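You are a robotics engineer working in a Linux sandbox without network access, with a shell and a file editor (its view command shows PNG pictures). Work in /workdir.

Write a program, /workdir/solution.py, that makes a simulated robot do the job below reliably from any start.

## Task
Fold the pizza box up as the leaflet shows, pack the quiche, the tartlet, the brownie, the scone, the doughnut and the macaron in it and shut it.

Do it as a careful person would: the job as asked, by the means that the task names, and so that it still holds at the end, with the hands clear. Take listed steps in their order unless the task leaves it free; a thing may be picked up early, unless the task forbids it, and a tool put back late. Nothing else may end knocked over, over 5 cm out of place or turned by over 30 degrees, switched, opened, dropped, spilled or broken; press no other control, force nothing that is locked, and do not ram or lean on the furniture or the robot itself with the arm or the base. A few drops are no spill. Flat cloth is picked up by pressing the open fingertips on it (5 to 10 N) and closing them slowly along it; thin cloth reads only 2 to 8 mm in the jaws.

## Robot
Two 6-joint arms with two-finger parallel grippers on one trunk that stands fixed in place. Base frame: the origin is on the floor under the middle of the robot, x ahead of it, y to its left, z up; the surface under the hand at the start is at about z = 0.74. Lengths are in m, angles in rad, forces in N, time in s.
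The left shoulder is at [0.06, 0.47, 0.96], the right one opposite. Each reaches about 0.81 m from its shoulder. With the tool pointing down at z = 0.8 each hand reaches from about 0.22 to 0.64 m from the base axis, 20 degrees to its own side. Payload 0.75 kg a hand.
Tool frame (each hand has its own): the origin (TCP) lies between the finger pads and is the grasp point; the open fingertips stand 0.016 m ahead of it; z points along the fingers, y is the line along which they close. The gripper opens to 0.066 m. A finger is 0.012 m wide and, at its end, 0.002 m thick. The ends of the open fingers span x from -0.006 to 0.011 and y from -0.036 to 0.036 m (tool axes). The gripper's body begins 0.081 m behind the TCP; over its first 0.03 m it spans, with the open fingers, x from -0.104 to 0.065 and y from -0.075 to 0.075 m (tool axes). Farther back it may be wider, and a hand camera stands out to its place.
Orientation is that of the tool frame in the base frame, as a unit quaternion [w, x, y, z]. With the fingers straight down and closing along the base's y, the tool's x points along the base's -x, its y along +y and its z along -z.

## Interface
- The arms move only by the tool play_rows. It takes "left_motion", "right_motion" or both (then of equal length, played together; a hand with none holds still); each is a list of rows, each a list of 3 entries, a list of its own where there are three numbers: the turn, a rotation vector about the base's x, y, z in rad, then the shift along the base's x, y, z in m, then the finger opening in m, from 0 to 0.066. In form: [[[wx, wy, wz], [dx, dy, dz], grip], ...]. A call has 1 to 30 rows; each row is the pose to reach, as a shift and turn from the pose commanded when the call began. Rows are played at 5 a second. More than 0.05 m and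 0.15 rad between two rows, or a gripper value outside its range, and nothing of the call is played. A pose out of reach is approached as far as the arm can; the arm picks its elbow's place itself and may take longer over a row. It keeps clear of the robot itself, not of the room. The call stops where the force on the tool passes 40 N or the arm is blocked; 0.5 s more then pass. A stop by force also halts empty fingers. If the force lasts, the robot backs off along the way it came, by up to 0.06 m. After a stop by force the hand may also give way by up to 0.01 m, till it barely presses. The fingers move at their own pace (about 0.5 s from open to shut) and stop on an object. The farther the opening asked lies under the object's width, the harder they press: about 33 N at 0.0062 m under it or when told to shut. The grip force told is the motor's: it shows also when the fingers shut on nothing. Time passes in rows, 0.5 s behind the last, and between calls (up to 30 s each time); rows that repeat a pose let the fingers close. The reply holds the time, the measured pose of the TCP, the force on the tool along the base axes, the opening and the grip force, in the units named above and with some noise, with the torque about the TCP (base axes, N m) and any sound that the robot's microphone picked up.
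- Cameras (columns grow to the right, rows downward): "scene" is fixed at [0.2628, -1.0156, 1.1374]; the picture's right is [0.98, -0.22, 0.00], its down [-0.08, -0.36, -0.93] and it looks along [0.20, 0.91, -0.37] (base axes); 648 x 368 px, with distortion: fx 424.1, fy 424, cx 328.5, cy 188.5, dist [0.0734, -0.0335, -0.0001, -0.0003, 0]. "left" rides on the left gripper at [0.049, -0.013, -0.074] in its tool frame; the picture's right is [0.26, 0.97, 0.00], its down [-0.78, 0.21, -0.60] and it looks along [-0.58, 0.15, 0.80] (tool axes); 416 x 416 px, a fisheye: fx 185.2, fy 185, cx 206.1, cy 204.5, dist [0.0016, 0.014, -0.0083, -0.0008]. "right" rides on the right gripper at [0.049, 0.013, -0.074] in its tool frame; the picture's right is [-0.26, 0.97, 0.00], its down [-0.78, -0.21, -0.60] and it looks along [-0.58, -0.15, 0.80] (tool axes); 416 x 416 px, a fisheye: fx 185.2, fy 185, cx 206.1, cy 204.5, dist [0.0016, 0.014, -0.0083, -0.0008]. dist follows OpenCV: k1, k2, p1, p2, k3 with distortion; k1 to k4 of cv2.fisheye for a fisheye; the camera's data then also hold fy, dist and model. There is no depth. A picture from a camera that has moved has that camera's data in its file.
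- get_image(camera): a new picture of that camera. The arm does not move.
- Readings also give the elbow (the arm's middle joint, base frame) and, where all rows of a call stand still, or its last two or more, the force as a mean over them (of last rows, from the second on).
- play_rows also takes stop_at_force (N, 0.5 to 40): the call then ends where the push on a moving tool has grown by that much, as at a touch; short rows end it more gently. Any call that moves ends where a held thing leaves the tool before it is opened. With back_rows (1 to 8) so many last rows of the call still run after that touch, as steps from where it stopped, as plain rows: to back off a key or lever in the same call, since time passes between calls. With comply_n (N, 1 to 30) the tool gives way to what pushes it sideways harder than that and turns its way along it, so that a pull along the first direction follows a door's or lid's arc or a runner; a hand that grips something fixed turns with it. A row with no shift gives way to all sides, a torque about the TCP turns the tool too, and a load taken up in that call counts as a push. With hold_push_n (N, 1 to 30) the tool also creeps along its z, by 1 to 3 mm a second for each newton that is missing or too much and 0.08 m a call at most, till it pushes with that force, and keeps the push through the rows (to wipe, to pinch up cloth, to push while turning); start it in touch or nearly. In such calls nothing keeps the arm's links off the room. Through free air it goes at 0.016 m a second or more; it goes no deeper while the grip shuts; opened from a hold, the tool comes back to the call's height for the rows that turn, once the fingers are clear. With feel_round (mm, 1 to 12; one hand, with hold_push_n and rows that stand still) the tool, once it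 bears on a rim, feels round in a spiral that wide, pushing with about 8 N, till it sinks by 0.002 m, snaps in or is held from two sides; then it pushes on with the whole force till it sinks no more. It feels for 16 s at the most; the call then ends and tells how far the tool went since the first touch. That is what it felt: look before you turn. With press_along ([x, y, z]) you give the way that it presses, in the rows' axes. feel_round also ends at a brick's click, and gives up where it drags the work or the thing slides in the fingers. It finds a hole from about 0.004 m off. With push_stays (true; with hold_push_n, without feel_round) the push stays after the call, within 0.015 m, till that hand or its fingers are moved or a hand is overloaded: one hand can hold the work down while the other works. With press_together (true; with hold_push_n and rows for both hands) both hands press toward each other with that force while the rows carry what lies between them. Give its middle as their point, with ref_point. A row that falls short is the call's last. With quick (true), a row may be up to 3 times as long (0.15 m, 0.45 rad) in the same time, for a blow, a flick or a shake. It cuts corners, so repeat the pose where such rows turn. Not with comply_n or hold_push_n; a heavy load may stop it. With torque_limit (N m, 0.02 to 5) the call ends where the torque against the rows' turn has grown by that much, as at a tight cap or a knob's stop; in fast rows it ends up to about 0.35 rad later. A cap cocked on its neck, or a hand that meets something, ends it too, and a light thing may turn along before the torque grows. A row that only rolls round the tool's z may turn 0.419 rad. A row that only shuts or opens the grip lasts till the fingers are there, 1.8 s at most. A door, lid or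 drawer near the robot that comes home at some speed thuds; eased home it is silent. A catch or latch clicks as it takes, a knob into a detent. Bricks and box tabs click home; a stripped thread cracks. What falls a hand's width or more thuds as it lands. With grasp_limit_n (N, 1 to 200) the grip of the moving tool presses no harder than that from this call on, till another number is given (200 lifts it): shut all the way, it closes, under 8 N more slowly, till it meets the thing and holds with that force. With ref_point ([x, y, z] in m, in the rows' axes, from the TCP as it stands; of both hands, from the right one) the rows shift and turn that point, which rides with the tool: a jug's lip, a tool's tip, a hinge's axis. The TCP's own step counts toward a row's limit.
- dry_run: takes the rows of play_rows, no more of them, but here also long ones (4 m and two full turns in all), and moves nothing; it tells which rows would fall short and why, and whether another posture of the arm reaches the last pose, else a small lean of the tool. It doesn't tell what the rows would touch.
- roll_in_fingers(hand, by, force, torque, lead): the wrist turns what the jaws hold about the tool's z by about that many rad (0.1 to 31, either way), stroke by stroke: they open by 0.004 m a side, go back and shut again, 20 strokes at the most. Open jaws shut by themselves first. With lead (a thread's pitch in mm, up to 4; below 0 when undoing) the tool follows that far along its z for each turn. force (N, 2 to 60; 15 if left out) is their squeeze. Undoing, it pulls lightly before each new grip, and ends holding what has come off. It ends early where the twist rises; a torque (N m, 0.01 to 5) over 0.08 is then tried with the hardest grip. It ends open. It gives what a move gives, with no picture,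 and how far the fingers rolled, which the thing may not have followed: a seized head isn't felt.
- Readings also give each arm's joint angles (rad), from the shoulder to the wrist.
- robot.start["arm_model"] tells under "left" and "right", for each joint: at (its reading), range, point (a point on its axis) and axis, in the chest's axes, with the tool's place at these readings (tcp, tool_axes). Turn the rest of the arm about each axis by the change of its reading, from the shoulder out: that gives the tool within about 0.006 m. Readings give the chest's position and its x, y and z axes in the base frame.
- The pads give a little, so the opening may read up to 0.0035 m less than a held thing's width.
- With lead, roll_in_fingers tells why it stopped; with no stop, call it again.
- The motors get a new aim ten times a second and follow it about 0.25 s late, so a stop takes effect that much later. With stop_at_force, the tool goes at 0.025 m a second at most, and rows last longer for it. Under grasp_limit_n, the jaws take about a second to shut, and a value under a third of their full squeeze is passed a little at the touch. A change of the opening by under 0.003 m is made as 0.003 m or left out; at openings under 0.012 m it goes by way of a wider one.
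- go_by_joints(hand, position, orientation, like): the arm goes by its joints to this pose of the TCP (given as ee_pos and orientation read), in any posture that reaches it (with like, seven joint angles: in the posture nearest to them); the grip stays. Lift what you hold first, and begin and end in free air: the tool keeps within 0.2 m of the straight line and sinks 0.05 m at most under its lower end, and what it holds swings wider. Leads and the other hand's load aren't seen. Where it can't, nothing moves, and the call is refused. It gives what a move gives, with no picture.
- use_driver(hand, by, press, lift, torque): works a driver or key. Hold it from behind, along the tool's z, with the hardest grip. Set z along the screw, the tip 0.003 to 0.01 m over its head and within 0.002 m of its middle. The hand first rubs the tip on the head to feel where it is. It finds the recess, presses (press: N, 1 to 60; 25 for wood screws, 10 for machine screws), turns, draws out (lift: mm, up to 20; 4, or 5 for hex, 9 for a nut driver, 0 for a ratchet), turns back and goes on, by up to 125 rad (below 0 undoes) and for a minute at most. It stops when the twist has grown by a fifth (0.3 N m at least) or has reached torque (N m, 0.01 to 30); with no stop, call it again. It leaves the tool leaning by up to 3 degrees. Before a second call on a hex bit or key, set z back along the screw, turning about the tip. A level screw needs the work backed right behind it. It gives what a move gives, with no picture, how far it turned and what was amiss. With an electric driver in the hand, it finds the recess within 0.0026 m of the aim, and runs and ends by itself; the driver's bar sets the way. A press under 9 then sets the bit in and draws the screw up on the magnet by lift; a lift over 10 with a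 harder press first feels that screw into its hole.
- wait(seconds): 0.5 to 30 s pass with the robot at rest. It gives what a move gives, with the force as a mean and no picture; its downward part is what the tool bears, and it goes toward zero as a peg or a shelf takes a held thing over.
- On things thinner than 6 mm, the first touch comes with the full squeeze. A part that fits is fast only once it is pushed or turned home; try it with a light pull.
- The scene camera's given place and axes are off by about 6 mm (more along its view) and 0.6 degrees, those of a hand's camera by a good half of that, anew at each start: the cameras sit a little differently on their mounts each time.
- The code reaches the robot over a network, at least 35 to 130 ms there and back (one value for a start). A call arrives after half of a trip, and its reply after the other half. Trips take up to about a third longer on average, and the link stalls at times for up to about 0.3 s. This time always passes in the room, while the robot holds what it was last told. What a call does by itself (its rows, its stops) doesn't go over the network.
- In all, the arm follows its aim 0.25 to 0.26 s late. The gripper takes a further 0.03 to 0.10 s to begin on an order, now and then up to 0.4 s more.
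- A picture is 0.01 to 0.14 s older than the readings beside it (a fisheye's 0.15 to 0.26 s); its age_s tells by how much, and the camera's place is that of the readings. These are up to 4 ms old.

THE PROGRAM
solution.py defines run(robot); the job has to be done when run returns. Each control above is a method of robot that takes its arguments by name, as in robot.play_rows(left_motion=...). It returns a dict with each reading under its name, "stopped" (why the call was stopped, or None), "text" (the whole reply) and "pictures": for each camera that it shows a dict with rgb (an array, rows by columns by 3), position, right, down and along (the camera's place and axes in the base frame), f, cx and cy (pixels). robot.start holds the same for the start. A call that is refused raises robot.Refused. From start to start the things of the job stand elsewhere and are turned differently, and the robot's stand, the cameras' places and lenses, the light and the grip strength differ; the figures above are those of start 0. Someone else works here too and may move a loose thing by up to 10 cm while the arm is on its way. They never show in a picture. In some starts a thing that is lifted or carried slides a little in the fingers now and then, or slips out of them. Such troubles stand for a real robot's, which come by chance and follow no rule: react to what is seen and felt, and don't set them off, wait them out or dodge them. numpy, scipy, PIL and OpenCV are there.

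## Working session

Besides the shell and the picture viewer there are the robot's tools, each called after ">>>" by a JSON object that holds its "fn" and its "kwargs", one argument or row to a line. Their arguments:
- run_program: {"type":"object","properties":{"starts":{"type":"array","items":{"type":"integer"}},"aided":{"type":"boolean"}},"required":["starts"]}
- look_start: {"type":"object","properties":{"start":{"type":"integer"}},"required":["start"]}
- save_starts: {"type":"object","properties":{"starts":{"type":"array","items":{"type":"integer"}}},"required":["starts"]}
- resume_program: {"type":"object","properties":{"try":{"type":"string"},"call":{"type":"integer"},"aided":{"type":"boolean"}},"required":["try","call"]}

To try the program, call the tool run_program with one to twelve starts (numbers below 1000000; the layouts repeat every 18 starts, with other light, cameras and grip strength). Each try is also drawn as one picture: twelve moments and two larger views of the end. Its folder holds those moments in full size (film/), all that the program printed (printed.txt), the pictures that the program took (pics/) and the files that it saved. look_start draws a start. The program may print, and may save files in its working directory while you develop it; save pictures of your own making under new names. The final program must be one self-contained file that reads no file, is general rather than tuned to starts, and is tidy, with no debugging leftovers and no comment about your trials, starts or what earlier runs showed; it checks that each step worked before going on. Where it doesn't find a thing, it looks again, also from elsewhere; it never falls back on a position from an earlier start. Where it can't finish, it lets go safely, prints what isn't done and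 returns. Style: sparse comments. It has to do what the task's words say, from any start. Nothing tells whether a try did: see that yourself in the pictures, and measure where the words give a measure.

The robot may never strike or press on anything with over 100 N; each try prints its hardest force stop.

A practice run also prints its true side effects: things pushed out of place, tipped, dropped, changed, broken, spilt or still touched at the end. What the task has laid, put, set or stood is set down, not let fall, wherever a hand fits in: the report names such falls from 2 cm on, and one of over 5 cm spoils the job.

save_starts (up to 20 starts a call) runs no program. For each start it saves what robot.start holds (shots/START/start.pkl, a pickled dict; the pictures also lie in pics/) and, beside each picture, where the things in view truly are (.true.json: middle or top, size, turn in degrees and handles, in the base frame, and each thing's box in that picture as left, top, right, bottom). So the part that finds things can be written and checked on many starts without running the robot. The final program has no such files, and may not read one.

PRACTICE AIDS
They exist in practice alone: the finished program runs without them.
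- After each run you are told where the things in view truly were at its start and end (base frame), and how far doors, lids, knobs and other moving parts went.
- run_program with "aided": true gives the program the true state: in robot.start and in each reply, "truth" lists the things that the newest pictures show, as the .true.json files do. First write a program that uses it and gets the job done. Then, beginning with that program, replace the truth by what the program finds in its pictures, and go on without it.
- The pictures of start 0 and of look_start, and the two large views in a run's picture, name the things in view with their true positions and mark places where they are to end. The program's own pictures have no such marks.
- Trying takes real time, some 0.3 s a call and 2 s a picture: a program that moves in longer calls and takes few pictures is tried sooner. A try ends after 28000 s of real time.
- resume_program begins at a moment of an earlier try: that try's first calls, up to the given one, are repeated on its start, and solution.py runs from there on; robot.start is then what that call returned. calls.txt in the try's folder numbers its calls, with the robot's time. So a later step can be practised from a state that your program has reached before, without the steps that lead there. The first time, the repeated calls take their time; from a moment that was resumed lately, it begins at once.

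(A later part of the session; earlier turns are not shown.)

```bash
cd /workdir; cat src/work.py src/fold.py
```

```text
PARKED = {h: frame(aim(-EZ, -EX), (0.28, -s * 0.33, 0.98)) for h, s in SIGN.items()}
PITCHES = np.arange(-0.6, 0.61, 0.15)
CORNER = 0.0049 * EX


class Failed(Exception):
    """A step can't be done."""


def leaning(hand, point, tilt, spin=0.0):
    """Tool axes that lean away from the shoulder, with the jaws level and the camera underneath."""
    out = rz(spin) @ unit((point - SHOULDER[hand]) * [1, 1, 0])
    return aim(out * np.sin(tilt) - EZ * np.cos(tilt), -out)


def standing(R, point):
    """The tool pose that has the low edge of its fingertips at `point`."""
    return held(R, point, TIP - CORNER * np.clip(8 * R[2, 0], -1, 1))


class Worker(Body):
    """Looking, choosing postures, holding and shifting the box, and trying again."""

    def __init__(self, robot):
        super().__init__(robot)
        self.unsure, self.board, self.food = {}, None, {}

    def calibrate(self, view):
        if view.hand != 'scene':
            self.world.arrive(view.hand, view.q)
            arm = self.arm[view.hand]
            if arm.width > 0.03 and arm.squeeze < 2:
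                self.world.see_fingers(view, arm.width)
        return view

    def study(self, view, spans=(0, 0.05, 0.13)):
        """Fit the box to a picture, also allowing that it has been moved; false if it isn't seen."""
        world = self.world
        self.calibrate(view)
        world.loosen()
        x, P = world.x, world.P
        best = 0.35, x, P, None
        tried = []  #dev
        for span in spans:
            world.x, world.P = x.copy(), P.copy()
            if span > 0.1:
                world.loosen(0.05, 0.2)
            score, settled = world.fit(view, self.unsure, span)
            tried.append((score, world.expected))  #dev
            best = max(best, (score - 1.5 * span, world.x, world.P, settled), key=lambda k: k[0])
            if best[0] > 0.6:
                break
        _, world.x, world.P, settled = best
        doubts = world.doubtful(view) - {*self.unsure, *WALL} if settled is not None and view.hand != 'scene' else ()
        if doubts:
            before, score = (world.x, world.P), world.agreement(view)
            world.x, world.P = world.x.copy(), world.P.copy()
            was = world.angles  #dev
            world.loosen(0.01, 0.02)
            if world.fit(view, {n: (world.angles[n], 0.3) for n in doubts})[0] < score + 0.05:
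                world.x, world.P = before
            print('  doubts', {n: (round(np.degrees(was[n])), round(np.degrees(world.angles[n]))) for n in doubts})  #dev
        looked(self, view, tried, settled)  #dev
        self.unsure = {n: guess for n, guess in self.unsure.items() if n not in (settled or ())}
        return settled is not None

    def look(self, hand):
        """Check that the box is where the move was planned for."""
        before = self.world.get('box')
        if not self.study(self.picture(hand)):
            raise Trouble('the box is not seen')
        if np.abs((self.world.get('box') - before) * (1, 1, 0.12)).max() > 0.025:
            raise Trouble('the box has moved')

    def glance(self, hand, **guesses):
        """See what a move has done to the box."""
        self.world.loosen(0.01, 0.04)
        if not self.study(self.picture(hand)):
            self.survey()

    def expect(self, name, angle, spread=0.3):
        self.unsure[name] = angle, spread
        self.world.set_angle(name, angle, 0.01)

    def vantages(self, hands, point, distance=0.15):
        """Poses to look at a point from, the easiest first."""
        poses = [(h, held(leaning(h, point, tilt, spin), point, distance * EZ), abs(tilt - 0.5) + 0.3 * abs(spin))
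                 for h, tilt, spin in product(hands, (0.2, 0.55, 0.9), (0, -0.8, 0.8))]
        rated = [(self.cost(h, [T], margin=0.04, tips=0) + bias, h, T) for h, T, bias in poses]
        return [(h, T) for cost, h, T in sorted(rated, key=lambda k: k[0]) if cost < 3]

    def survey(self):
        """Look at the box from one side after another, till it and the creases last worked on are known."""
        frames, seen = self.world.frames(), False
        name = next(iter(self.unsure), 'base')
        point = apply(frames[name], vec(*np.mean(PANELS[name][3], 0), 0))
        for hand in HANDS:
            self.clear(hand)
        for k, (hand, T) in enumerate(self.vantages(HANDS, point)[:4]):
            self.park(OTHER[hand])
            self.travel(hand, T, OPEN)
            seen |= self.study(self.picture(hand))
            if seen and (k or not self.unsure):
                break
        if not seen:
            for hand in HANDS:
                self.park(hand)
            self.discover([self.picture(c) for c in ('scene', 'right', 'left')])
        self.unsure = {}

    def discover(self, views):
        """Find the box anywhere before the robot, and the board."""
        world = self.world
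        world.forget(world.at['box'], (0.42, -0.18, 0), 0.1)
        world.forget(world.at['box'], world.locate(views, 0.24), (0.02, 0.02, 0.05))
        if sum(self.study(view, (0, 0.08)) for view in views) < 2:
            raise Trouble('the box is not found')
        self.board = find_board(world, views)
        self.obstruct()

    def obstruct(self, *leave):
        """List what the hands have to keep off, besides the box."""
        ring = np.array([(np.cos(a), np.sin(a)) for a in np.arange(8) * np.pi / 4])
        beyond_box = frame(ry(np.pi / 2), (0.6, -0.3, TABLE + 0.1)), np.array([(.1, -.25), (.1, .25), (-.1, .25), (-.1, -.25)])
        self.fixtures = [beyond_box, (self.board if self.food else raised(self.board, 0.026), BOARD)]
        self.fixtures += [(frame(p=p + k * PASTRIES[n][1] * EZ), ring * 0.027)
                          for n, (p, _) in self.food.items() if n not in leave for k in (0.3, 1)]

    def angle(self, *names):
        """The sum of these creases' angles, as seen."""
        if set(names) & set(self.unsure):
            self.survey()
        return sum(self.world.angles[n] for n in names)

    def attempt(self, what, done, action, tries=8):
        for _ in range(tries):
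            try:
                if done():
                    return
                tell(self, f'== {what}')  #dev
                action()
            except Trouble as trouble:
                print(f'{what}: {trouble}')
                self.recover()
        if not done():
            raise Failed(what)

    def recover(self):
        for _ in range(2):
            try:
                return self.survey()
            except Trouble as trouble:
                print(f'looking again: {trouble}')

    def clear(self, hand):
        """Let go and draw back, if the hand is down at the work."""
        arm = self.arm[hand]
        T = arm.pose
        if T[2, 3] < TABLE + 0.07 or self.room(hand, [T], arm.width) < 0.005:
            with suppress(Trouble):
                self.play(hand, [raised(T, 0.002)] * 3, min(OPEN, arm.width + 0.015 * (arm.grip > 0 or arm.width > 0.001)))
            with suppress(Trouble):
                self.play(hand, through([T, backed(T, 0.06), frame(p=(0, -0.02 * SIGN[hand], 0.03)) @ backed(T, 0.06)]))

    def park(self, hand):
        if np.linalg.norm(self.arm[hand].pose[:3, 3] - PARKED[hand][:3, 3]) > 0.04:
            self.travel(hand, PARKED[hand])

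    def choose(self, options, path, bias, margin=0.004, **room):
        """The option (a hand, and more) whose path is easiest and clearest."""
        rated = []
        for option in sorted(options, key=lambda k: bias(*k)):
            if rated and bias(*option) > min(rated)[0]:
                break
            poses = path(*option)
            rated.append((self.cost(option[0], poses, margin=margin, **room) + bias(*option), len(rated), option, poses))
        cost, _, option, poses = min(rated)
        print('  chose', *[np.round(k, 2) if not isinstance(k, str) else k for k in option], f'cost {cost:.2f} strain {strain(option[0], poses):.2f}')  #dev
        if strain(option[0], poses) > 1.8:
            raise Trouble('out of reach')
        return option

    def bear_down(self, hand, T, force):
        self.play(hand, [T] * 4, loads=[wrench(T, -f * EZ) for f in np.linspace(2, force, 4)])
        arm = self.arm[hand]
        higher = apply(arm.pose, TIP)[2] - apply(T, TIP)[2]
        if abs(higher) > 0.003: print(f'  touch {higher * 1e3:.0f}')  #dev
        if higher < -0.002:
            self.play(hand, [raised(T, max(higher, -0.008))] * 2, loads=wrench(T, -force * EZ))

    def lift_off(self, hand, height=0.08):
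        T = self.arm[hand].goal
        self.play(hand, [raised(T, 0.002)] + line(T, raised(T, height)), free=True)

    def pin(self, hand, spots, busy):
        """Hold the box down with a fingertip, away from the poses `busy` of the other hand."""
        others = np.vstack([balls(OTHER[hand], T, OPEN) for T in busy])

        def path(hand, spot, tilt):
            point = apply(self.world.box, (*spot, 0.001))
            T = standing(leaning(hand, point, tilt), point)
            return [raised(T, 0.06), raised(T, 0.006), T]

        def bias(*k):
            return abs(k[2] - 0.3) + 30 * max(0, 0.04 - gap(balls(hand, path(*k)[2], 0), others))

        self.park(OTHER[hand])
        how = self.choose(product([hand], spots, np.arange(0, 0.81, 0.1)), path, bias, width=0)
        self.travel(hand, path(*how)[0], 0.0)
        self.look(hand)
        self.move(hand, path(*how)[1], exact=0.002)
        self.bear_down(hand, path(*how)[2], 15)
        tell(self, 'pinned', hand)  #dev

    def board_edge(self, x, lane):
        """The board's least y within `lane` of x."""
        corners = apply(self.board, np.c_[BOARD, np.zeros(4)])
        rim = np.vstack([np.linspace(a, b, 20) for a, b in zip(corners, np.roll(corners, 1, 0))])
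        return rim[np.abs(rim[:, 0] - x) < lane, 1].min(initial=1.0)

    def put(self, near, far, y, room):
        """See that the box is between two x, at y but `room` short of the board, and square if it has a wall to turn it by."""
        for _ in range(3):
            x0, y0, yaw = self.world.get('box')
            walls = [n for n in ('side-', 'side+') if self.angle(n) > 1.15]
            x, turn = np.clip(x0, near + 0.005, far - 0.005), 0 if walls else yaw
            y1 = min(y, self.board_edge(x, 0.16 + 0.1 * abs(turn)) - room - 0.04 * abs(turn))
            if near - 0.007 < x0 < far + 0.007 and -0.025 < y0 - y1 < 0.02 and abs(yaw - turn) < 0.1:
                return
            stops = [(x0, min(y0, y1), yaw), (x, min(y0, y1), turn), (x, y1, turn)]
            boxes = [frame(rz(a), (x, y, TABLE + CARD / 2)) for x, y, a in stops]
            self.park('left')
            self.pull(walls, boxes) if walls else self.drag(boxes)
            self.world.forget(self.world.at['box'], stops[-1], (0.02, 0.02, 0.1))
            tell(self, f'put at {np.round(stops[-1], 3)}', 'right')  #dev
            self.glance('right')

    def drag(self, boxes):
        """Slide the flat blank through these poses under a fingertip."""
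        self.pin('right', [(np.clip(0.36 - boxes[0][0, 3], -0.02, 0.04), 0)], [PARKED['left']])
        hold = inv(self.world.box) @ self.arm['right'].goal
        poses = through([box @ hold for box in [self.world.box] + boxes], 0.012)
        self.play('right', poses, loads=[wrench(T, -12 * EZ) for T in poses])
        self.lift_off('right')

    def pull(self, walls, boxes):
        """Slide the box through these poses by one of its side walls."""
        def path(hand, wall, c, pitch):
            first, hold = [held(rx(pitch) @ aim(-EZ, c * EY), vec(u if wall == 'side+' else -u, 0, 0.028))
                           for u in (0.0965 + 0.04 * np.cos(self.world.angles[wall]), 0.0965)]
            return [raised(self.world.box @ first, 0.05)] + [box @ hold for box in [self.world.box] + boxes]

        how = self.choose(product(['right'], walls, (-1, 1), PITCHES), path, lambda *k: abs(k[3]), margin=-1)
        self.travel('right', path(*how)[0], 0.04)
        self.look('right')
        poses = path(*how)[1:]
        self.play('right', [raised(path(*how)[0], -0.02), poses[0]], free=True)
        self.play('right', poses[:1] * 3, 0.0, grasp_limit_n=20)
        self.play('right', through(poses, 0.01, 0.04), free=True)
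        self.play('right', poses[-1:] * 3 + line(poses[-1], raised(poses[-1], 0.07)), 0.04)


FLAT = 0.1
LENGTH = {'side': 0.0496, 'wing': 0.0418, 'flap': 0.0416, 'top': 0.0543}
SPOTS = {'side': (0, -0.03, 0.03, -0.06, 0.06), 'wing': (-0.01, -0.04, 0.02), 'flap': (0, -0.03, 0.03), 'top': (0, -0.015, 0.015)}


def along(a):
    return vec(np.cos(a), np.sin(a))


def outward(a):
    return vec(np.sin(a), -np.cos(a))


def finger(F, c, pitch, x, z, roll, w):
    """The tool across the crease F, with the low corner of its inner fingertip at (x, z); c tells which way round it is."""
    R = ry(-roll) @ rx(pitch) @ aim(-EZ, c * EY)
    return F @ held(R, vec(x, 0, z), TIP - np.clip(c * pitch * 10, -1, 1) * CORNER - c * w / 2 * EY)


class Fold:
    """One fingertip holds the card down inside a crease while the other bends the panel beyond it."""

    def __init__(self, job, name, hand, c, pitch, s):
        self.job, self.name, self.hand, self.c, self.pitch, self.s = job, name, hand, c, pitch, s
        self.arm, self.length, self.floor = job.arm[hand], LENGTH[name.strip('+-')], 0.0
        self.creases = ['top', 'inner'] if name == 'top' else [name]
        self.update()

    def update(self):
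        world = self.job.world
        self.F, self.start = world.crease(self.name, self.s), sum(world.angles[n] for n in self.creases)

    def at(self, a, z, roll, w):
        return finger(self.F, self.c, self.pitch, -a, z + self.floor, roll, w)

    def tip(self, w):
        return TIP - self.c * w / 2 * EY

    def bear(self, a, states, force, grips=None, **options):
        """Play (roll, opening) states with the inner fingertip pressing; then take its height as the card's."""
        arm, poses = self.arm, [self.at(a, CARD / 2, *k) for k in states]
        widths = [w for _, w in states]
        loads = [wrench(T, -f * EZ, self.tip(w)) for T, f, w in zip(poses, np.broadcast_to(force, len(poses)), widths)]
        self.job.play(self.hand, poses, widths if grips is None else grips, loads, **options)
        higher = apply(arm.pose, self.tip(arm.width))[2] - apply(poses[-1], self.tip(widths[-1]))[2]
        self.floor, arm.wanted = np.clip(self.floor + higher, -0.005, 0.005), arm.q

    def inside(self):
        """How far the inner fingertip is from the crease."""
        return -apply(inv(self.F) @ self.arm.pose, self.tip(self.arm.width))[0]

    def plan(self, want, a=None):
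        """The inner fingertip's distance from the crease, the angle that can be reached, and (roll, opening) by angle."""
        length, start = self.length, self.start
        a = a or min(0.0605 - length * np.cos(start), 0.028 if self.name == 'top' else length + 0.004)
        most = min(0.87, np.arcsin(min(1, 0.026 / a)))

        def edge(t):
            return vec(a, -CARD / 2) + length * along(t) + 0.0015 * outward(t)

        def state(t):
            roll = min(max(np.interp(t, angles, stuck), 0.65 * (t - start - 0.6)), most)
            w = edge(t) @ along(roll) if t - roll < np.pi / 2 else (0.0015 + a * np.sin(t)) / np.sin(t - roll)
            return roll, min(OPEN, w + 0.004 * (self.name == 'top') * min(1, t / 2))

        # While the edge sticks to the outer pad, the hand has to roll along with it.
        up, angles = edge(start)[1] + 0.0025 * (start < FLAT), np.linspace(start, np.pi, 80)
        edges = vec(a, -CARD / 2) + (length * along(angles.clip(0, 2)) + 0.0015 * outward(angles.clip(0, 2))).T
        stuck = np.maximum.accumulate(np.arctan2(edges[:, 1], edges[:, 0]) - np.arcsin((up / np.linalg.norm(edges, axis=1)).clip(-1, 1)))
        locked = angles[(stuck > most) & (angles - most < 1.05)]
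        return a, min(want, *locked, most + np.arccos(max(-1, (0.003 - a * np.cos(most)) / length))), state

    def path(self, want):
        a, end, state = self.plan(want)
        return [self.at(a, 0.06, 0, OPEN)] + [self.at(a, 0, *state(t)) for t in np.linspace(self.start, end, 6)]

    def catch(self, a, w, press):
        """Find the roll at which the outer fingertip skims the table, and shut on the card's edge."""
        job, arm, roll, wide = self.job, self.arm, -0.045, min(OPEN, w + 0.005)
        for _ in range(3):
            job.move(self.hand, self.at(a, 0.009, roll, wide), wide, exact=0.0015)
            self.bear(a, [(roll, wide)] * 3, [1, 4, 6])
            self.bear(a, [(roll, x) for x in (wide, wide, w + 0.002, w, w)], press, [wide] + [0] * 4, grasp_limit_n=6)
            tell(job, f'catch {roll:.3f} floor {self.floor * 1e3:.1f} (w{w * 1e3:.0f}) a{self.inside() * 1e3:.0f}', self.hand)  #dev
            if arm.squeeze > 3 and arm.width > self.length - 0.003:
                return roll
            roll += 0.015 if self.inside() < a - 0.0025 else -0.015
            self.bear(a, [(roll, x) for x in np.linspace(arm.width + 0.003, wide, 3)], [6, 3, 0])
            job.move(self.hand, self.at(a, 0.03, roll, wide))
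            job.look(self.hand)
            self.update()
        raise Trouble('the edge slips from the finger')

    def bend(self, want, hold=0):
        job, hand, arm, press = self.job, self.hand, self.arm, 27
        job.travel(hand, self.at(self.plan(want)[0], 0.035 + 0.03 * np.sin(self.start), 0, OPEN), OPEN)
        job.look(hand)
        self.update()
        a, end, state = self.plan(want)
        last, w, below, flat = self.start, state(self.start)[1], 0, self.start < FLAT
        if flat:
            below = self.catch(a, w, press) - state(last)[0]
            a, end, state = self.plan(want, np.clip(self.inside(), 0.002, a))
        else:
            job.move(hand, self.at(a, 0.008, 0, OPEN), exact=0.0015)
            self.bear(a, [(0, OPEN)] * 3, [1, 4, 6])
            self.bear(a, [(0, x) for x in (OPEN, w + 0.002, w)], press, [OPEN, w, w - 0.005], grasp_limit_n=6)
        for name in self.creases:
            job.expect(name, max(self.start, 0.55 * (end - 0.26)) / len(self.creases), 0.3 / len(self.creases))
        while last < end - 0.01 and arm.width > state(last)[1] - 0.011:
            angles = np.linspace(last, min(end, last + 0.55), 7)[1:] if last > FLAT else np.linspace(last, 0.36, 15)[1:]
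            states, last = [(r + below, x) for r, x in map(state, angles)], angles[-1]
            nip = 0.002 if angles[0] - states[0][0] > 0.95 else 0.014 if flat else 0.008
            self.bear(a, states, press, [x - nip for _, x in states], grasp_limit_n=20 if last > 1.6 else 12 if flat else 9)
            tell(job, f'bend {np.degrees(last):.0f} r{states[-1][0]:.2f} (w{states[-1][1] * 1e3:.0f}) a{self.inside() * 1e3:.0f}', hand)  #dev
        if hold and last > 2.2:
            self.bear(a, states[-1:] * 4, press, states[-1][1] - 0.008)
            tell(job, 'nipped', hand)  #dev
            job.take(job.robot.wait(seconds=hold))
        a, roll = self.inside(), max(0, state(last)[0])
        rolls = np.linspace(roll, roll * (last < 1.6), 8)
        self.bear(a, list(zip(rolls, np.linspace(min(OPEN, arm.width + 0.004), OPEN, 8))), np.linspace(9, 3, 8))
        clear = self.at(a + 0.006 * rolls[-1], 0.025, rolls[-1], OPEN)
        poses = [self.at(a, z, rolls[-1], OPEN) for z in (0.003, 0.008)] + [clear] + through([clear, self.at(a, 0.065, 0, OPEN), self.at(a + 0.05, 0.09, 0, OPEN)])
        job.play(hand, poses, OPEN, free=True)
        job.glance(hand)


def on_inner(front, top, inner, r):
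    """A point on the outer face of the inner wall, seen along the front crease."""
    return 0.05 * along(front) + 0.007 * along(front + top) + r * along(front + top + inner) + 0.0015 * outward(front + top + inner)


def on_lid(back, lid, r, off=0.0):
    """A point on the outer face of the lid, or `off` it, seen along the back crease."""
    return 0.05 * along(back) + r * along(back + lid) + (0.0015 + off) * outward(back + lid)


def on_flap(back, lid, flap, r, off=0.0015):
    return on_lid(back, lid, 0.1935, -0.0015) + r * along(back + lid + flap) + off * outward(back + lid + flap)


def jaws(outer, tilt, push=(0, 0), w=OPEN):
    """Both fingertips and their pushes, from the outer one, seen along the front crease."""
    return np.array([outer, outer + w * vec(-np.cos(tilt), np.sin(tilt)), push, (0, 0)])


def straddle(F, c, pitch, state):
    """The tool's pose, opening and load for such a state."""
    outer, inner, *pushes = state
    w = np.linalg.norm(inner - outer)
    T = finger(F, c, pitch, *inner, -np.arctan2(inner[1] - outer[1], outer[0] - inner[0]), w)
    return T, w, sum(wrench(T, F[:3, :3] @ vec(f[0], 0, f[1]), TIP + side * c * w / 2 * EY) for f, side in zip(pushes, (1, -1)))


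def raising(top, inner):
    """The outer fingertip scoops up the inner wall's edge, stands the front wall up and creases its top."""
    lean = 0.42

    def scoop(front):
        curl = np.interp(front, [0, 0.37, 0.8], [0, 0.28, 0.33])
        shape, a = (front, top + curl, inner + curl), front + top + inner + 2 * curl
        edge = on_inner(*shape, 0.0473)
        d = min((edge[1] - 0.002) / np.cos(lean), np.interp(front, [0.1, 0.5], [0.025, 0.019]))
        tip = edge - d * (vec(np.sin(lean), np.cos(lean)) if a < np.pi / 2 - lean else along(a))
        push = outward(a) * np.interp(front, [0, 0.26, 1.2], [0, 1.5, 2.5]) + along(a) * np.interp(front, [0, 0.15, 0.3], [3, 2, 0])
        return jaws(tip, lean, -push)

    def crease(t):
        i = max(inner + 0.2, 0.6 * t)
        return jaws(on_inner(1.55, t, i, 0.028), np.interp(t, [top, 1.2], [lean, 0.3]), -outward(1.55 + t + i) * (3 + 2 * t))

    states = [jaws(scoop(0)[0] + (0.012, z), lean) for z in (0.05, 0.002)]
    return states + [scoop(f) for f in (0, 0.07, 0.17, 0.3, 0.5, 0.75, 1.0, 1.2)] + [crease(t) for t in np.linspace(top + 0.25, max(1.25, top + 0.5), 6)]


def rolling(front0, top0, inner0):
    """One fingertip backs the front wall while the other rolls the inner wall over and down."""
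    r = 0.027

    def state(front, top, inner, bend=1.0, back=0.0):
        a = front + top + inner
        tip = on_inner(front, top, inner, r) + back * outward(a)
        low = np.interp(top + inner, [1.3, 2.2, 3.14], [0.036, 0.03, 0.023])
        d = tip - low * along(front) - 0.0015 * outward(front)
        tilt = np.arctan2(d[1], -d[0])
        push = -outward(a) * bend * 0.12 / r
        backing = -outward(front) * max(0, 0.12 - tip[0] * push[1] + tip[1] * push[0]) / low * (tilt < 0.8)
        return np.array([tip + min(OPEN, np.linalg.norm(d)) * along(-min(tilt, 0.8)), tip, backing, push])

    states = [state(front0, top0, inner0, 0, 0.015)]
    states.insert(0, states[0] + [(0, 0.05), (0, 0.05), (0, 0), (0, 0)])
    states += [state(front0 + k * (1.47 - front0), top0 + 0.15 * k, inner0 + 0.08 * k, 0.5 * k) for k in np.linspace(0, 1, 5)]
    first = min(top0 + inner0 + 0.23, 1.85)
    for both in np.linspace(first + 0.17, 2.55, max(2, round((2.55 - first) / 0.17))):
        top = np.interp(both, [first, 1.9, 3.14], [min(top0 + 0.15, 1.4), 1.4, 1.55])
        states.append(state(np.interp(both, [2, 2.9], [1.47, 1.55]), top, both - top))
    return states


def ear_pose(world, name, c, pitch, roll, angle, up=0.0, returning=False):
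    """The pose and opening with one fingertip behind the side wall and the other on its ear."""
    sx, sy = (1 if name[-1] == '+' else -1), (1 if name[0] == 'f' else -1)
    R = ry(sx * roll) @ rx(pitch) @ aim(-EZ, c * EY)
    side = 1.58 if returning else np.interp(angle, [1.3, 2.0], [world.angles['side' + name[-1]], 1.55])
    u = 0.046 * np.sin(angle) - 0.008 * np.clip(1.8 - angle, 0, 1)
    v = 0.046 * np.cos(angle) + 0.009 - np.interp(angle, [1.6, 2.8], [0, 0.004])
    w = np.clip(u + (0.002 if returning else np.interp(angle, [1.4, 2.0], [0.02, 0.002])), 0.002, OPEN)
    point = vec(sx * (0.0965 + 0.042 * np.cos(side) - u), sy * (0.098 + v), 0.042 * np.sin(side) + u * np.cos(side) + up)
    return world.box @ held(R, point, TIP - 0.016 * EZ - sx * np.sign(R[0, 1]) * w / 2 * EY), w
```

```bash
cd /workdir; cat src/job.py src/food.py src/devlog.py src/dev.py src/main.py
```

```text
EARS = ('back ear-', 'back ear+', 'front ear+', 'front ear-')
LID = ('back', 'lid', 'flap')
PACKING = 0.355, 0.38, -0.08, 0.14


class Job(Worker):
    def __init__(self, robot):
        super().__init__(robot)
        self.packed = []

    def fold(self, name, want, hold=0):
        flat = Fold(self, name, 'right', 1, 0, 0).start < FLAT
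        self.park('left')
        how = self.choose(product(['right'], (-1, 1), PITCHES, SPOTS[name.strip('+-')]),
                          lambda *k: Fold(self, name, *k).path(want),
                          lambda hand, c, pitch, s: abs(pitch) * (8 if flat else 0.7) + 3 * abs(s),
                          skip=[n for n in NAMES if name in lineage(n)], width=0.04)
        Fold(self, name, *how).bend(want, hold)

    def side(self, name):
        self.put(*((0.385, 0.42) if name == 'side-' else (0.37, 0.41)), -0.21, 0.23)
        self.fold(name, 2.5, 10)

    def ear(self, name):
        self.put(0.385, 0.4, -0.21, 0.23)

        def at(hand, *k):
            return ear_pose(self.world, name, *k)

        def path(*k):
            return [at(*k, -0.3, 0.045)[0]] + [at(*k, angle)[0] for angle in (-0.3, 1.5, 3)]

        for hand in HANDS:
            self.park(hand)
        how = self.choose(product(['right'], (-1, 1), PITCHES, (0, 0.15, -0.15, 0.3, -0.3)), path,
                          lambda hand, c, pitch, roll: 0.8 * abs(pitch) + 1.5 * abs(roll),
                          skip=[name, 'side' + name[-1]], width=0.04)
        hand = how[0]
        self.pin(OTHER[hand], [(0, 0.04), (0, 0.07)] if name[0] == 'b' else [(0, 0.19), (-0.05, 0.19), (0.05, 0.19)], path(*how))
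        self.travel(hand, *at(*how, -0.3, 0.045))
        self.look(hand)
        self.move(hand, *at(*how, -0.3), exact=0.003)
        self.expect(name, 1.57)
        for angles in np.split(np.linspace(-0.2, 3, 24), 3):
            self.play(hand, *zip(*[at(*how, a) for a in angles]), grasp_limit_n=15)
            tell(self, f'ear {np.degrees(angles[-1]):.0f}', hand)  #dev
            if self.miss(hand) > 0.014:
                raise Trouble('the ear is in the way')
        poses, widths = zip(*[at(*how, a, 0, True) for a in np.r_[np.linspace(3, 1.2, 14)[1:], 1.2]],
                            at(*how, 1.2, 0.02, True), at(*how, 1.2, 0.05))
        self.play(hand, poses, (self.arm[hand].grip,) + widths[:-1], free=True)
        self.lift_off(OTHER[hand])
        self.glance(hand)

    def lift_top(self):
        self.put(0.385, 0.4, -0.21, 0.23)
        self.fold('top', 0.95)

    def work_wall(self, states, spots=(0, -0.015, 0.015)):
        """Pin the box and bring the left hand to the second of the states that `states` gives."""
        def path(hand, c, pitch, s):
            return [straddle(self.world.crease('front', s), c, pitch, state)[0] for state in states()[::2]]

        self.park('right')
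        _, c, pitch, s = how = self.choose(product(['left'], (-1, 1), np.arange(-0.6, 0.61, 0.1), spots), path,
                                           lambda hand, c, pitch, s: abs(pitch) + 5 * abs(s), margin=-1)
        self.pin('right', [(0, -0.07)], path(*how))
        self.travel('left', *straddle(self.world.crease('front', s), c, pitch, states()[0])[:2])
        self.look('left')
        at, states = partial(straddle, self.world.crease('front', s), c, pitch), states()
        self.move('left', *at(states[1])[:2], exact=0.002)
        return at, states[1:]

    def follow(self, at, a, b, firm):
        self.play('left', *zip(*[at(a + t * (b - a)) for t in (1 / 3, 2 / 3, 1)]), firm=firm, grasp_limit_n=200)
        tell(self, f'step (w{at(b)[1] * 1e3:.0f})', 'left')  #dev
        return self.miss('left') < 0.018

    def raise_front(self):
        self.put(0.385, 0.4, -0.17, 0.245)
        at, states = self.work_wall(lambda: raising(self.world.angles['top'], self.world.angles['inner']))
        for name, angle, spread in zip(WALL, (0.9, 0.7, 0.35), (0.3, 0.3, 0.1)):
            self.expect(name, angle, spread)
        if all(self.follow(at, a, b, 0.5 * (k > 4)) for k, (a, b) in enumerate(zip(states, states[1:]))):
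            self.take(self.robot.wait(seconds=6))
        away = (-0.028, 0.058), (-0.02, 0.07), (-0.005, 0.078), (0.012, 0.082), (0.03, 0.085), (0.05, 0.09)
        self.play('left', [at(jaws(vec(*p), 0.3))[0] for p in away], free=True)
        self.lift_off('right')

    def roll_in(self):
        self.put(0.375, 0.4, -0.14, 0.22)
        at, states = self.work_wall(lambda: rolling(*[self.world.angles[n] for n in WALL]), [-0.06])
        self.expect('front', 0.9)
        for a, b in zip(states, states[1:]):
            if not self.follow(at, a, b, 0.6):
                raise Trouble('the inner wall is stuck')
        self.pinch_wall(at)
        self.unsure = {}
        for name, angle, spread in zip(WALL, (1.55, 1.15, 2.0), (0.04, 0.2, 0.2)):
            self.world.set_angle(name, angle, spread)
        self.lift_off('right', 0.07)
        self.hold_wall('right', 16, (0.06, 0.075), (0.4, 0.5, 0.6, 0.7), 0.0)
        top, low = self.arm['right'].goal, self.arm['left'].pose
        for force in (14, 20, 26):
            if self.clicks() < 2:
                self.play('right', [top] * 2, loads=wrench(top, -(force + 4) * EZ))
                self.play('left', [raised(low, -0.003)] * 3, loads=wrench(low, -force * EZ))
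                tell(self, f'drag {force}', HANDS)  #dev
        self.play('left', [self.arm['left'].pose] * 3, 0.03)
        self.play('right', [top] * 3, loads=wrench(top, -28 * EZ))
        tell(self, 'home', HANDS)  #dev
        self.lift_off('right', 0.04)
        self.park('right')
        self.lift_off('left', 0.06)

    def pinch_wall(self, at):
        """Shut the left hand on the rolled wall; rocking it helps the tabs over the base."""
        def pose(tilt, w):
            return at(jaws(vec(0.0015 + 0.03 * max(0, -tilt), 0.022), tilt, w=w))[0]

        arm, widths = self.arm['left'], np.repeat([0.022, 0.016, 0.008], 2)
        for _ in range(3):
            self.play('left', [pose(tilt, 0.026) for tilt in (0.05, -0.03, -0.12, -0.12)], 0.026, firm=0.3)
            self.play('left', [pose(-0.12, max(w, 0.013)) for w in widths], widths, firm=0.3)
            tell(self, 'closed', 'left')  #dev
            for tilt in (-0.06, 0, 0.06, 0.12):
                if arm.width > 0.011:
                    self.play('left', [pose(tilt, arm.width)] * 3, 0.0)
                    tell(self, f'rock {tilt}', 'left')  #dev
            if 0.006 < arm.width < 0.012:
                self.play('left', [pose(0, arm.width)] * 3, 0.0)
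                self.play('left', [arm.pose] * 4, 0.0, grasp_limit_n=12)
                tell(self, 'light', 'left')  #dev
                return
        raise Trouble('the inner wall does not close')

    def hold_wall(self, hand, force, spots=(0,), leans=(0.6,), width=OPEN):
        """Press the fingertips on the top of the front wall."""
        def path(hand, u, lean, pitch):
            R = rx(SIGN[hand] * lean) @ ry(pitch) @ aim(-EZ, -SIGN[hand] * EY)
            return [self.world.box @ standing(R, vec(u, 0.098, z)) for z in (0.09, 0.061, 0.0525)]

        how = self.choose(product([hand], spots, leans, [0] if width else (0, 0.1, 0.2, 0.3)), path,
                          lambda hand, u, lean, pitch: lean + pitch, margin=0.018, width=width, skip=NAMES)
        self.travel(hand, path(*how)[0], width)
        self.look(hand)
        self.move(hand, path(*how)[1], exact=0.0015)
        self.bear_down(hand, path(*how)[2], force)
        tell(self, 'on wall', hand)  #dev

    def press_home(self):
        self.put(0.375, 0.42, -0.14, 0.15)
        self.park('right')
        self.hold_wall('left', 28, leans=(0.3, 0.4, 0.5, 0.6))
        self.lift_off('left', 0.06)

    def clicks(self):
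        return ' '.join(self.sounds).count('click')

    def read_wall(self):
        """See the front wall from behind and from before."""
        views = []
        for hand in HANDS:
            self.clear(hand)
        for hand, v in (('right', -0.02), ('left', 0.13)):
            self.travel(hand, self.vantages([hand], apply(self.world.box, (0, v, 0.03)), 0.13)[0][1], OPEN)
            views.append(self.calibrate(self.picture(hand)))
        self.world.loosen(0.01, 0.04)
        score = self.world.fit_wall(views)
        print('  wall', *[k for i, k in enumerate(self.world.leads['wall']) if i == 0 or np.abs(np.subtract(k, self.world.leads['wall'][0])[1:]).max() > 15][:2])  #dev
        looked(self, views[1], [(score, self.world.expected)], ())  #dev
        if score < 0.5:
            raise Trouble('the front wall is not made out')
        self.unsure = {}

    def wall_locked(self):
        self.read_wall()
        if self.angle('front') < 1.4:
            self.sounds = []
        return self.clicks() >= 2

    def front_wall(self):
        front, over = self.angle('front'), self.angle('top', 'inner')
        if front > 1.4:
            self.press_home()
        elif front > 0.4 and over > 0.45:
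            self.roll_in()
        elif over + 2 * front > 0.17:
            self.raise_front()
        else:
            self.lift_top()

    def wing(self, name):
        self.put(*((0.41, 0.425) if name == 'wing-' else (0.38, 0.42)), -0.13, 0.15)
        self.fold(name, 3.1)

    def flap(self):
        self.put(0.38, 0.425, -0.13, 0.15)
        self.fold('flap', 1.75)

    def over_lid(self, c, pitch, point, roll, w=0.0):
        return finger(self.world.crease('back'), c, pitch, *point, roll, w)

    def lift_lid(self):
        """Crease the back wall by lifting the lid at its flap, so that a finger fits under it."""
        def at(hand, c, pitch, k, out=0.0):
            back, lid, flap = [self.world.angles[n] for n in LID]
            back, lid = back + k * (1.05 - back), lid + k * (0.25 - lid)
            return self.over_lid(c, pitch, on_flap(back, lid, flap, 0.018 + out, 0), back + lid + flap - np.pi / 2)

        self.put(*PACKING)
        self.park('right')
        self.hold_wall('left', 12)
        how = self.choose(product(['right'], (-1, 1), PITCHES), lambda *k: [at(*k, 0, 0.05)] + [at(*k, x) for x in (0, 0.5, 1)],
                          lambda hand, c, pitch: abs(pitch), margin=-1)
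        self.travel('right', at(*how, 0, 0.05), 0.04)
        self.look('right')
        self.move('right', at(*how, 0), exact=0.003)
        self.play('right', [self.arm['right'].goal] * 7, 0.0, grasp_limit_n=12)
        tell(self, 'gripped', 'right')  #dev
        if self.arm['right'].width < 0.001:
            raise Trouble('the flap is not held')
        poses = [at(*how, k) for k in np.r_[np.linspace(0, 1, 15)[1:], np.linspace(1, 0.2, 10)[1:]]]
        away = poses[-1:] * 3 + [at(*how, 0.2, out) for out in (0.02, 0.04, 0.06)]
        self.expect('back', 0.25, 0.2)
        self.play('right', poses)
        self.play('right', away, 0.04, free=True)
        self.lift_off('left')
        self.glance('right')

    def swing_lid(self):
        """Sweep the lid up and over from behind, till the right hand's fingers hold both it and the back wall."""
        start = self.angle('back', 'lid')

        def at(hand, c, pitch, total, out=0.0):
            lid = max(min(0.2, total - 0.25), 0, min(self.world.angles['lid'], total - 0.2), total - np.pi / 2)
            tilt = np.interp(total, [0.2, 0.5, 1.2, 1.9, 2.6], [0.88, 1.05, 1.0, 0.75, 0.65])
            r = np.interp(total, [0.2, 0.5, 1.2, 1.9], [0.178, 0.165, 0.15, 0.06]) + out
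            w = np.interp(total, [1.1, 1.8], [0, OPEN])
            return self.over_lid(c, pitch, np.maximum(on_lid(total - lid, lid, r, 0.001), (-1, 0.005)), -tilt, w), w

        self.park('right')
        self.hold_wall('left', 12)
        totals = np.linspace(start - 0.15, 2.7, 12)
        how = self.choose(product(['right'], (-1, 1), PITCHES), lambda *k: [at(*k, t)[0] for t in totals],
                          lambda hand, c, pitch: 2 * abs(pitch), margin=-1)
        T, w = at(*how, totals[0], 0.07 * (start < 1))
        self.travel('right', raised(T, 0.03), w)
        self.look('right')
        self.move('right', at(*how, totals[0], 0.037 * (start < 1))[0], exact=0.003)
        self.move('right', at(*how, totals[0])[0])
        marks = [totals[0]] + [t for t in (0.6, 1.2, 1.9, 2.2, 2.5) if t > start] + [2.7]
        self.expect('back', 1.0, 0.4)
        self.expect('lid', 0.5, 0.4)
        for a, b in zip(marks, marks[1:]):
            if b == marks[-1]:
                T = self.arm['left'].goal
                self.play('left', [raised(T, 0.003)] + line(T, frame(p=(0, 0.06, 0.06)) @ T), free=True)
            self.play('right', *zip(*[at(*how, t) for t in np.linspace(a, b, 9)[1:]]), firm=0.5)
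            tell(self, f'lid {np.degrees(b):.0f}', 'right')  #dev
            if self.miss('right') > 0.018:
                raise Trouble('the lid is stuck')
        self.unsure = {}
        self.world.set_angle('back', 1.55, 0.05)
        self.world.set_angle('lid', 1.08, 0.08)
        return how[1:]

    def shut(self):
        """The right hand lowers the lid while the left hand's fingertips tuck the flap in."""
        def clamp(lid):
            tip = on_lid(np.pi / 2, lid, 0.055, 0.001)
            return self.over_lid(*behind, tip, -np.arccos(min(0.95, (0.003 - tip[0]) / OPEN)), OPEN)

        def tuck(hand, c, pitch, lid, flap, out=0.0):
            return self.over_lid(c, pitch, on_flap(np.pi / 2, lid, flap, 0.027) + (-out, 0), 0.65)

        def press(hand, c, pitch, up):
            return self.over_lid(c, pitch, vec(-0.175, 0.051 + up), 0.4)

        self.put(*PACKING)
        behind, flap = self.swing_lid(), self.world.angles['flap']
        how = self.choose(product(['left'], (-1, 1), PITCHES),
                          lambda *k: [tuck(*k, 1.15, flap, 0.04), tuck(*k, 1.15, 1.83), tuck(*k, 1.4, 1.83), press(*k, 0)],
                          lambda hand, c, pitch: abs(pitch), margin=-1)
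        self.travel('left', tuck(*how, 1.15, flap, 0.04), 0.0)
        self.play('right', [clamp(lid) for lid in np.linspace(1.1, 1.2, 4)], firm=0.5)
        self.world.set_angle('lid', 1.15, 0.08)
        self.look('left')
        lid, flap = self.world.angles['lid'], self.world.angles['flap']
        slack = 1.2 - lid
        self.move('left', tuck(*how, lid, flap, 0.008), exact=0.002)
        self.play('left', [tuck(*how, lid, a) for a in np.linspace(flap, 1.83, 8)], firm=0.3)
        tell(self, 'in', HANDS)  #dev
        for lid in np.linspace(lid, 1.4, 5)[1:]:
            self.play('right', [clamp(lid + slack)] * 2, firm=0.5)
            self.play('left', [tuck(*how, lid, 1.83)] * 2, firm=0.5)
            tell(self, f'down {np.degrees(lid):.0f}', HANDS)  #dev
        T = clamp(1.43 + slack)
        self.play('right', [T] * 3, loads=wrench(T, -8 * EZ), firm=0.3)
        tell(self, 'more', HANDS)  #dev
        self.play('left', [raised(tuck(*how, 1.4, 1.83, out), 0.002) for out in np.linspace(0, 0.035, 6)], free=True)
        self.move('left', raised(self.arm['left'].goal, 0.05))
        self.world.set_angle('lid', 1.5, 0.08)
        self.world.set_angle('flap', 1.6, 0.08)
        self.look('left')
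        self.move('left', press(*how, 0.05))
        self.play('left', [press(*how, up) for up in np.r_[np.linspace(0.04, 0, 8), 0, 0]], loads=wrench(press(*how, 0), -7 * EZ))
        tell(self, 'press', HANDS)  #dev
        self.take(self.robot.wait(seconds=15))
        self.move('right', backed(raised(self.arm['right'].goal, 0.01), 0.08))
        tell(self, 'right off', HANDS)  #dev
        self.move('left', raised(self.arm['left'].goal, 0.1), step=0.01)
        self.expect('lid', 1.5, 0.25)
        self.glance('left')

    def begin(self):
        pictures = self.robot.start['pictures']
        self.discover([self.view(pictures[c], c) for c in ('scene', 'right', 'left')])

    def work(self):
        if self.board is None:
            self.begin()
        for name in ('side-', 'side+'):
            self.attempt(name, lambda: self.angle(name) > 1.3, partial(self.side, name))
        for name in EARS:
            self.attempt(name, lambda: self.angle(name) > 1.42, partial(self.ear, name))
        self.attempt('front wall', self.wall_locked, self.front_wall, 10)
        for name in ('wing-', 'wing+'):
            self.attempt(name, lambda: self.angle(name) > 1.48, partial(self.wing, name))
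        self.attempt('flap', lambda: self.angle('flap') > 0.75, self.flap)
        self.attempt('lifting the lid', lambda: self.angle('back') > 0.12, self.lift_lid)
        tell(self, '== shut')  #dev
        self.shut()
        self.take(self.robot.wait(seconds=30)); self.study(self.picture('left')); self.study(self.picture('scene'))


BOARD = np.array([(.08, -.125), (.08, .125), (-.08, .125), (-.08, -.125)])
BOARD_TOP = TABLE + 0.01
# Colours as (log red/green, log green/blue).
COLOURS = {'grey': (0, 0), 'wood': (.19, .28), 'yellow': (.25, .76), 'orange': (.45, .62), 'dark': (.39, .18),
           'pink': (.42, -.17), 'green': (-.22, .55)}
# Radius, height, the colours of the middle and those of the rim.
PASTRIES = {'quiche': (.025, .019, 'yellow', 'yellow orange'), 'tartlet': (.025, .019, 'dark', 'yellow orange'),
            'brownie': (.023, .021, 'dark', 'dark'), 'scone': (.023, .026, 'orange', 'orange yellow'),
            'doughnut': (.026, .022, 'pink dark', 'pink'), 'macaron': (.022, .022, 'green', 'green')}


def find_board(world, views):
    """The board's pose, from the wood that is not the box."""
    clues = []
    for view in views:
        C, box = world.camera(view), np.zeros(GROUND.shape[:2], np.uint8)
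        for shape in world.shadows(C[:3, 3], BOARD_TOP, world.get('box')[2]):
            cv2.fillConvexPoly(box, np.round((shape - GROUND[0, 0]) / CELL).astype(np.int32), 1)
        free = cv2.dilate(box, np.ones((5, 5))) == 0
        clues.append((brownness(view, C, BOARD_TOP) * free, lambda turn: [BOARD @ rz(turn)[:2, :2].T]))
    x, y, turn = match(clues, np.arange(0, np.pi, 0.04), (0.5, 0.25), 0.28)
    return frame(rz(turn), (x, y, BOARD_TOP))


def find_pastry(view, C, name, near, span, floor):
    """How sure, where and how turned a pastry is seen, standing at the height `floor`; None if it isn't seen."""
    radius, height, middle, rim = PASTRIES[name]
    cell = 0.0015
    steps = np.arange(-span - 0.04, span + 0.04, cell)
    grid = np.stack(np.meshgrid(steps, steps), -1) + near
    rgb, seen = lay(view, C, view.rgb, grid, floor + 0.8 * height)
    hue = -np.diff(np.log(rgb + 6), axis=2)
    nearest = np.argmin([np.linalg.norm((hue - c) * (1.4, 1), axis=2) for c in COLOURS.values()], 0)
    x, y = np.meshgrid(*[np.arange(-27, 28) * cell] * 2)
    r = np.hypot(x, y) / radius

    def coloured(names):
        return np.isin(nearest, [list(COLOURS).index(n) for n in names.split()]) & seen

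    def share(where, kernel):
        return cv2.filter2D(where.astype(np.float32), -1, kernel / kernel.sum(), borderType=cv2.BORDER_CONSTANT).clip(0)

    whole = coloured(middle + ' ' + rim)
    score = np.sqrt((1.5 * share(coloured(middle), r < 0.55)).clip(0, 1) * share(coloured(rim), (r > 0.6) & (r < 0.95)))
    score -= 0.7 * share(whole, (r > 1.25) & (r < 1.6))
    k = np.unravel_index(score.argmax(), score.shape)
    if score[k] < 0.58:
        return None
    body = np.where(seen, whole, 0.5)
    best = (-np.inf,)
    for turn in np.arange(0, np.pi, 0.06) if name == 'brownie' else [0.0]:
        a, b = x * np.cos(turn) + y * np.sin(turn), y * np.cos(turn) - x * np.sin(turn)
        size = np.maximum(np.abs(a) / 0.023, np.abs(b) / 0.02) if name == 'brownie' else r
        fits = cv2.GaussianBlur(share(body, size < 1) - 0.6 * share(body, (size > 1) & (size < 1.3)), (0, 0), 1.2)
        fits[np.linalg.norm(grid - grid[k], axis=2) > 0.012] = -1
        best = max(best, (fits.max(), *grid.reshape(-1, 2)[fits.argmax()], turn))
    return score[k], vec(*best[1:3], floor), best[3]


import pickle as _pk, base64 as _b64, copy as _cp


class Logged:
    def __init__(self, robot):
        self.r, self.log, self.states, self.first = robot, [], {}, 0
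        self.start, self.Refused = robot.start, robot.Refused
        self.log.append(('start', {}, robot.start, None))
        self.note, self.B = None, None

    def __getattr__(self, name):
        def call(**kw):
            if self.B is not None:
                self.states[self.count] = freeze(self.B)
            r = getattr(self.r, name)(**kw)
            self.log.append((name, kw, r, self.note))
            self.note = None
            return r
        return call

    @property
    def count(self):
        return self.first + len(self.log) - 1

    def save(self):
        if self.B is not None:
            self.states[self.count] = freeze(self.B)
        _pk.dump(self.log, open('log.pkl', 'wb'))
        _pk.dump((self.first, self.states), open('states.pkl', 'wb'))


def freeze(B):
    d = {k: v for k, v in vars(B).items() if k not in ('robot', 'world', 'arm')}
    return _pk.dumps(dict(body=d, world={k: v for k, v in vars(B.world).items() if k != 'debug'},
                          arm={h: {k: v for k, v in vars(a).items() if k != 'world'} for h, a in B.arm.items()}))


def thaw(cls, robot, text):
    first, raw = _pk.loads(_b64.b64decode(text))
    s = _pk.loads(raw)
    B = cls.__new__(cls)
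    vars(B).update(s['body'])
    B.robot, B.world, B.arm = robot, World(), {}
    vars(B.world).update(s['world'])
    for h in HANDS:
        a = B.arm[h] = Arm.__new__(Arm)
        vars(a).update(s['arm'][h])
        a.world = B.world
        vars(a).setdefault('extra', np.zeros(6))
    robot.first = first
    vars(B).setdefault('fixtures', [])
    return B


TRUE = {'side+': 'left side', 'side-': 'right side', 'front ear+': 'left front ear', 'front ear-': 'right front ear',
        'back ear+': 'left back ear', 'back ear-': 'right back ear', 'wing+': 'left lid wing', 'wing-': 'right lid wing',
        'front': 'front wall', 'top': 'wall top', 'inner': 'inner wall', 'back': 'back wall', 'lid': 'lid', 'flap': 'lid flap'}
SHORT = {k: k.replace('front ear', 'fe').replace('back ear', 'be').replace('side', 's').replace('wing', 'w') for k in TRUE}
SEEN, LOG = {}, []
import builtins as _bi


def print(*a):
    LOG.append(re.sub(r'np.float\d+\(([^)]*)\)', r'\1', ' '.join(map(str, a))))


def truth(reply):
    return {t['name']: t for t in reply.get('truth', [])}


def tell(B, label, hand=None, least=1.5):
    reply = B.robot.log[-1][2]
    t = truth(reply)
    s = f'{B.robot.count} {label}:'
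    for k, n in TRUE.items():
        a = t.get('pizza box ' + n)
        if a and abs(a['now'] - SEEN.get(k, 0)) > least:
            s += f" {SHORT[k]}={a['now']:.0f}"
            SEEN[k] = a['now']
    if 'pizza box' in t:
        b = t['pizza box']
        p = vec(*np.multiply(b['centre'], 1e3), wrap(np.radians(b['yaw'] - 180)) * 57.3, b['tilt'])
        if np.abs(p - SEEN.get('box', 0)).max() > 2.5:
            s += " box(%.0f,%.0f,%.0f,%.0f,t%.0f)" % tuple(p)
            SEEN['box'] = p
    for h in ([hand] if isinstance(hand, str) else hand or []):
        a = B.arm[h]
        p = (apply(a.pose, TIP) - apply(a.goal, TIP)) @ B.world.box[:3, :3] * 1e3
        s += f" {h[0]}({p[0]:.0f},{p[1]:.0f},{p[2]:.0f}) w{a.width*1e3:.0f} g{a.squeeze:.0f} F({a.force[0]:.0f},{a.force[1]:.0f},{a.force[2]:.0f})"
    s += ''.join(f' <{k}: {v}>' for k, v in reply.items() if 'hear' in k)
    print(s)


def looked(B, view, tried, settled):
    t, W = truth(B.robot.log[-1][2]), B.world
    s = f'look {view.hand[0]} ' + ' '.join(f'{a:.2f}/{n}' for a, n in tried) + (' LOST' if settled is None else '')
    if 'pizza box' in t:
        b = t['pizza box']
        s += ' e(%.0f,%.0f,%.0f)' % tuple((W.get('box') - [*b['centre'][:2], wrap(np.radians(b['yaw'] - 180))]) * [1e3, 1e3, 57.3])
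    else:
        s += ' at(%.0f,%.0f,%.0f)' % tuple(W.get('box') * [1e3, 1e3, 57.3])
    for k, n in TRUE.items():
        a, est = t.get('pizza box ' + n), np.degrees(W.angles[k])
        if k in B.unsure or a and abs(a['now'] - est) > 5:
            s += f' [{SHORT[k]}~{est:.0f}' + (f' lead {W.leads.get(k, -1):.0f}' if k in B.unsure else '') + (' !' if a and abs(a['now'] - est) > 5 else '') + ']'
    tell(B, s)


def begin(robot, cls):
    B = thaw(cls, robot, RESUME) if RESUME else cls(robot)
    robot.B = B
    return B


def run(robot):
    import traceback, time
    np.set_printoptions(precision=4, suppress=True, linewidth=170)
    robot = Logged(robot)
    t0 = time.process_time()
    try:
        job(robot)
    except Exception:
        print(traceback.format_exc())
    finally:
        robot.save()
        open('log.txt', 'w').write('\n'.join(LOG) + '\n')
        _bi.print(f'{robot.count} calls, cpu {time.process_time() - t0:.0f}', *[k for k in LOG if not k[0].isdigit() and not k.startswith('  chose')][-4:], sep='\n')


def job(robot):
    B = begin(robot, Job)
    B.work()
```

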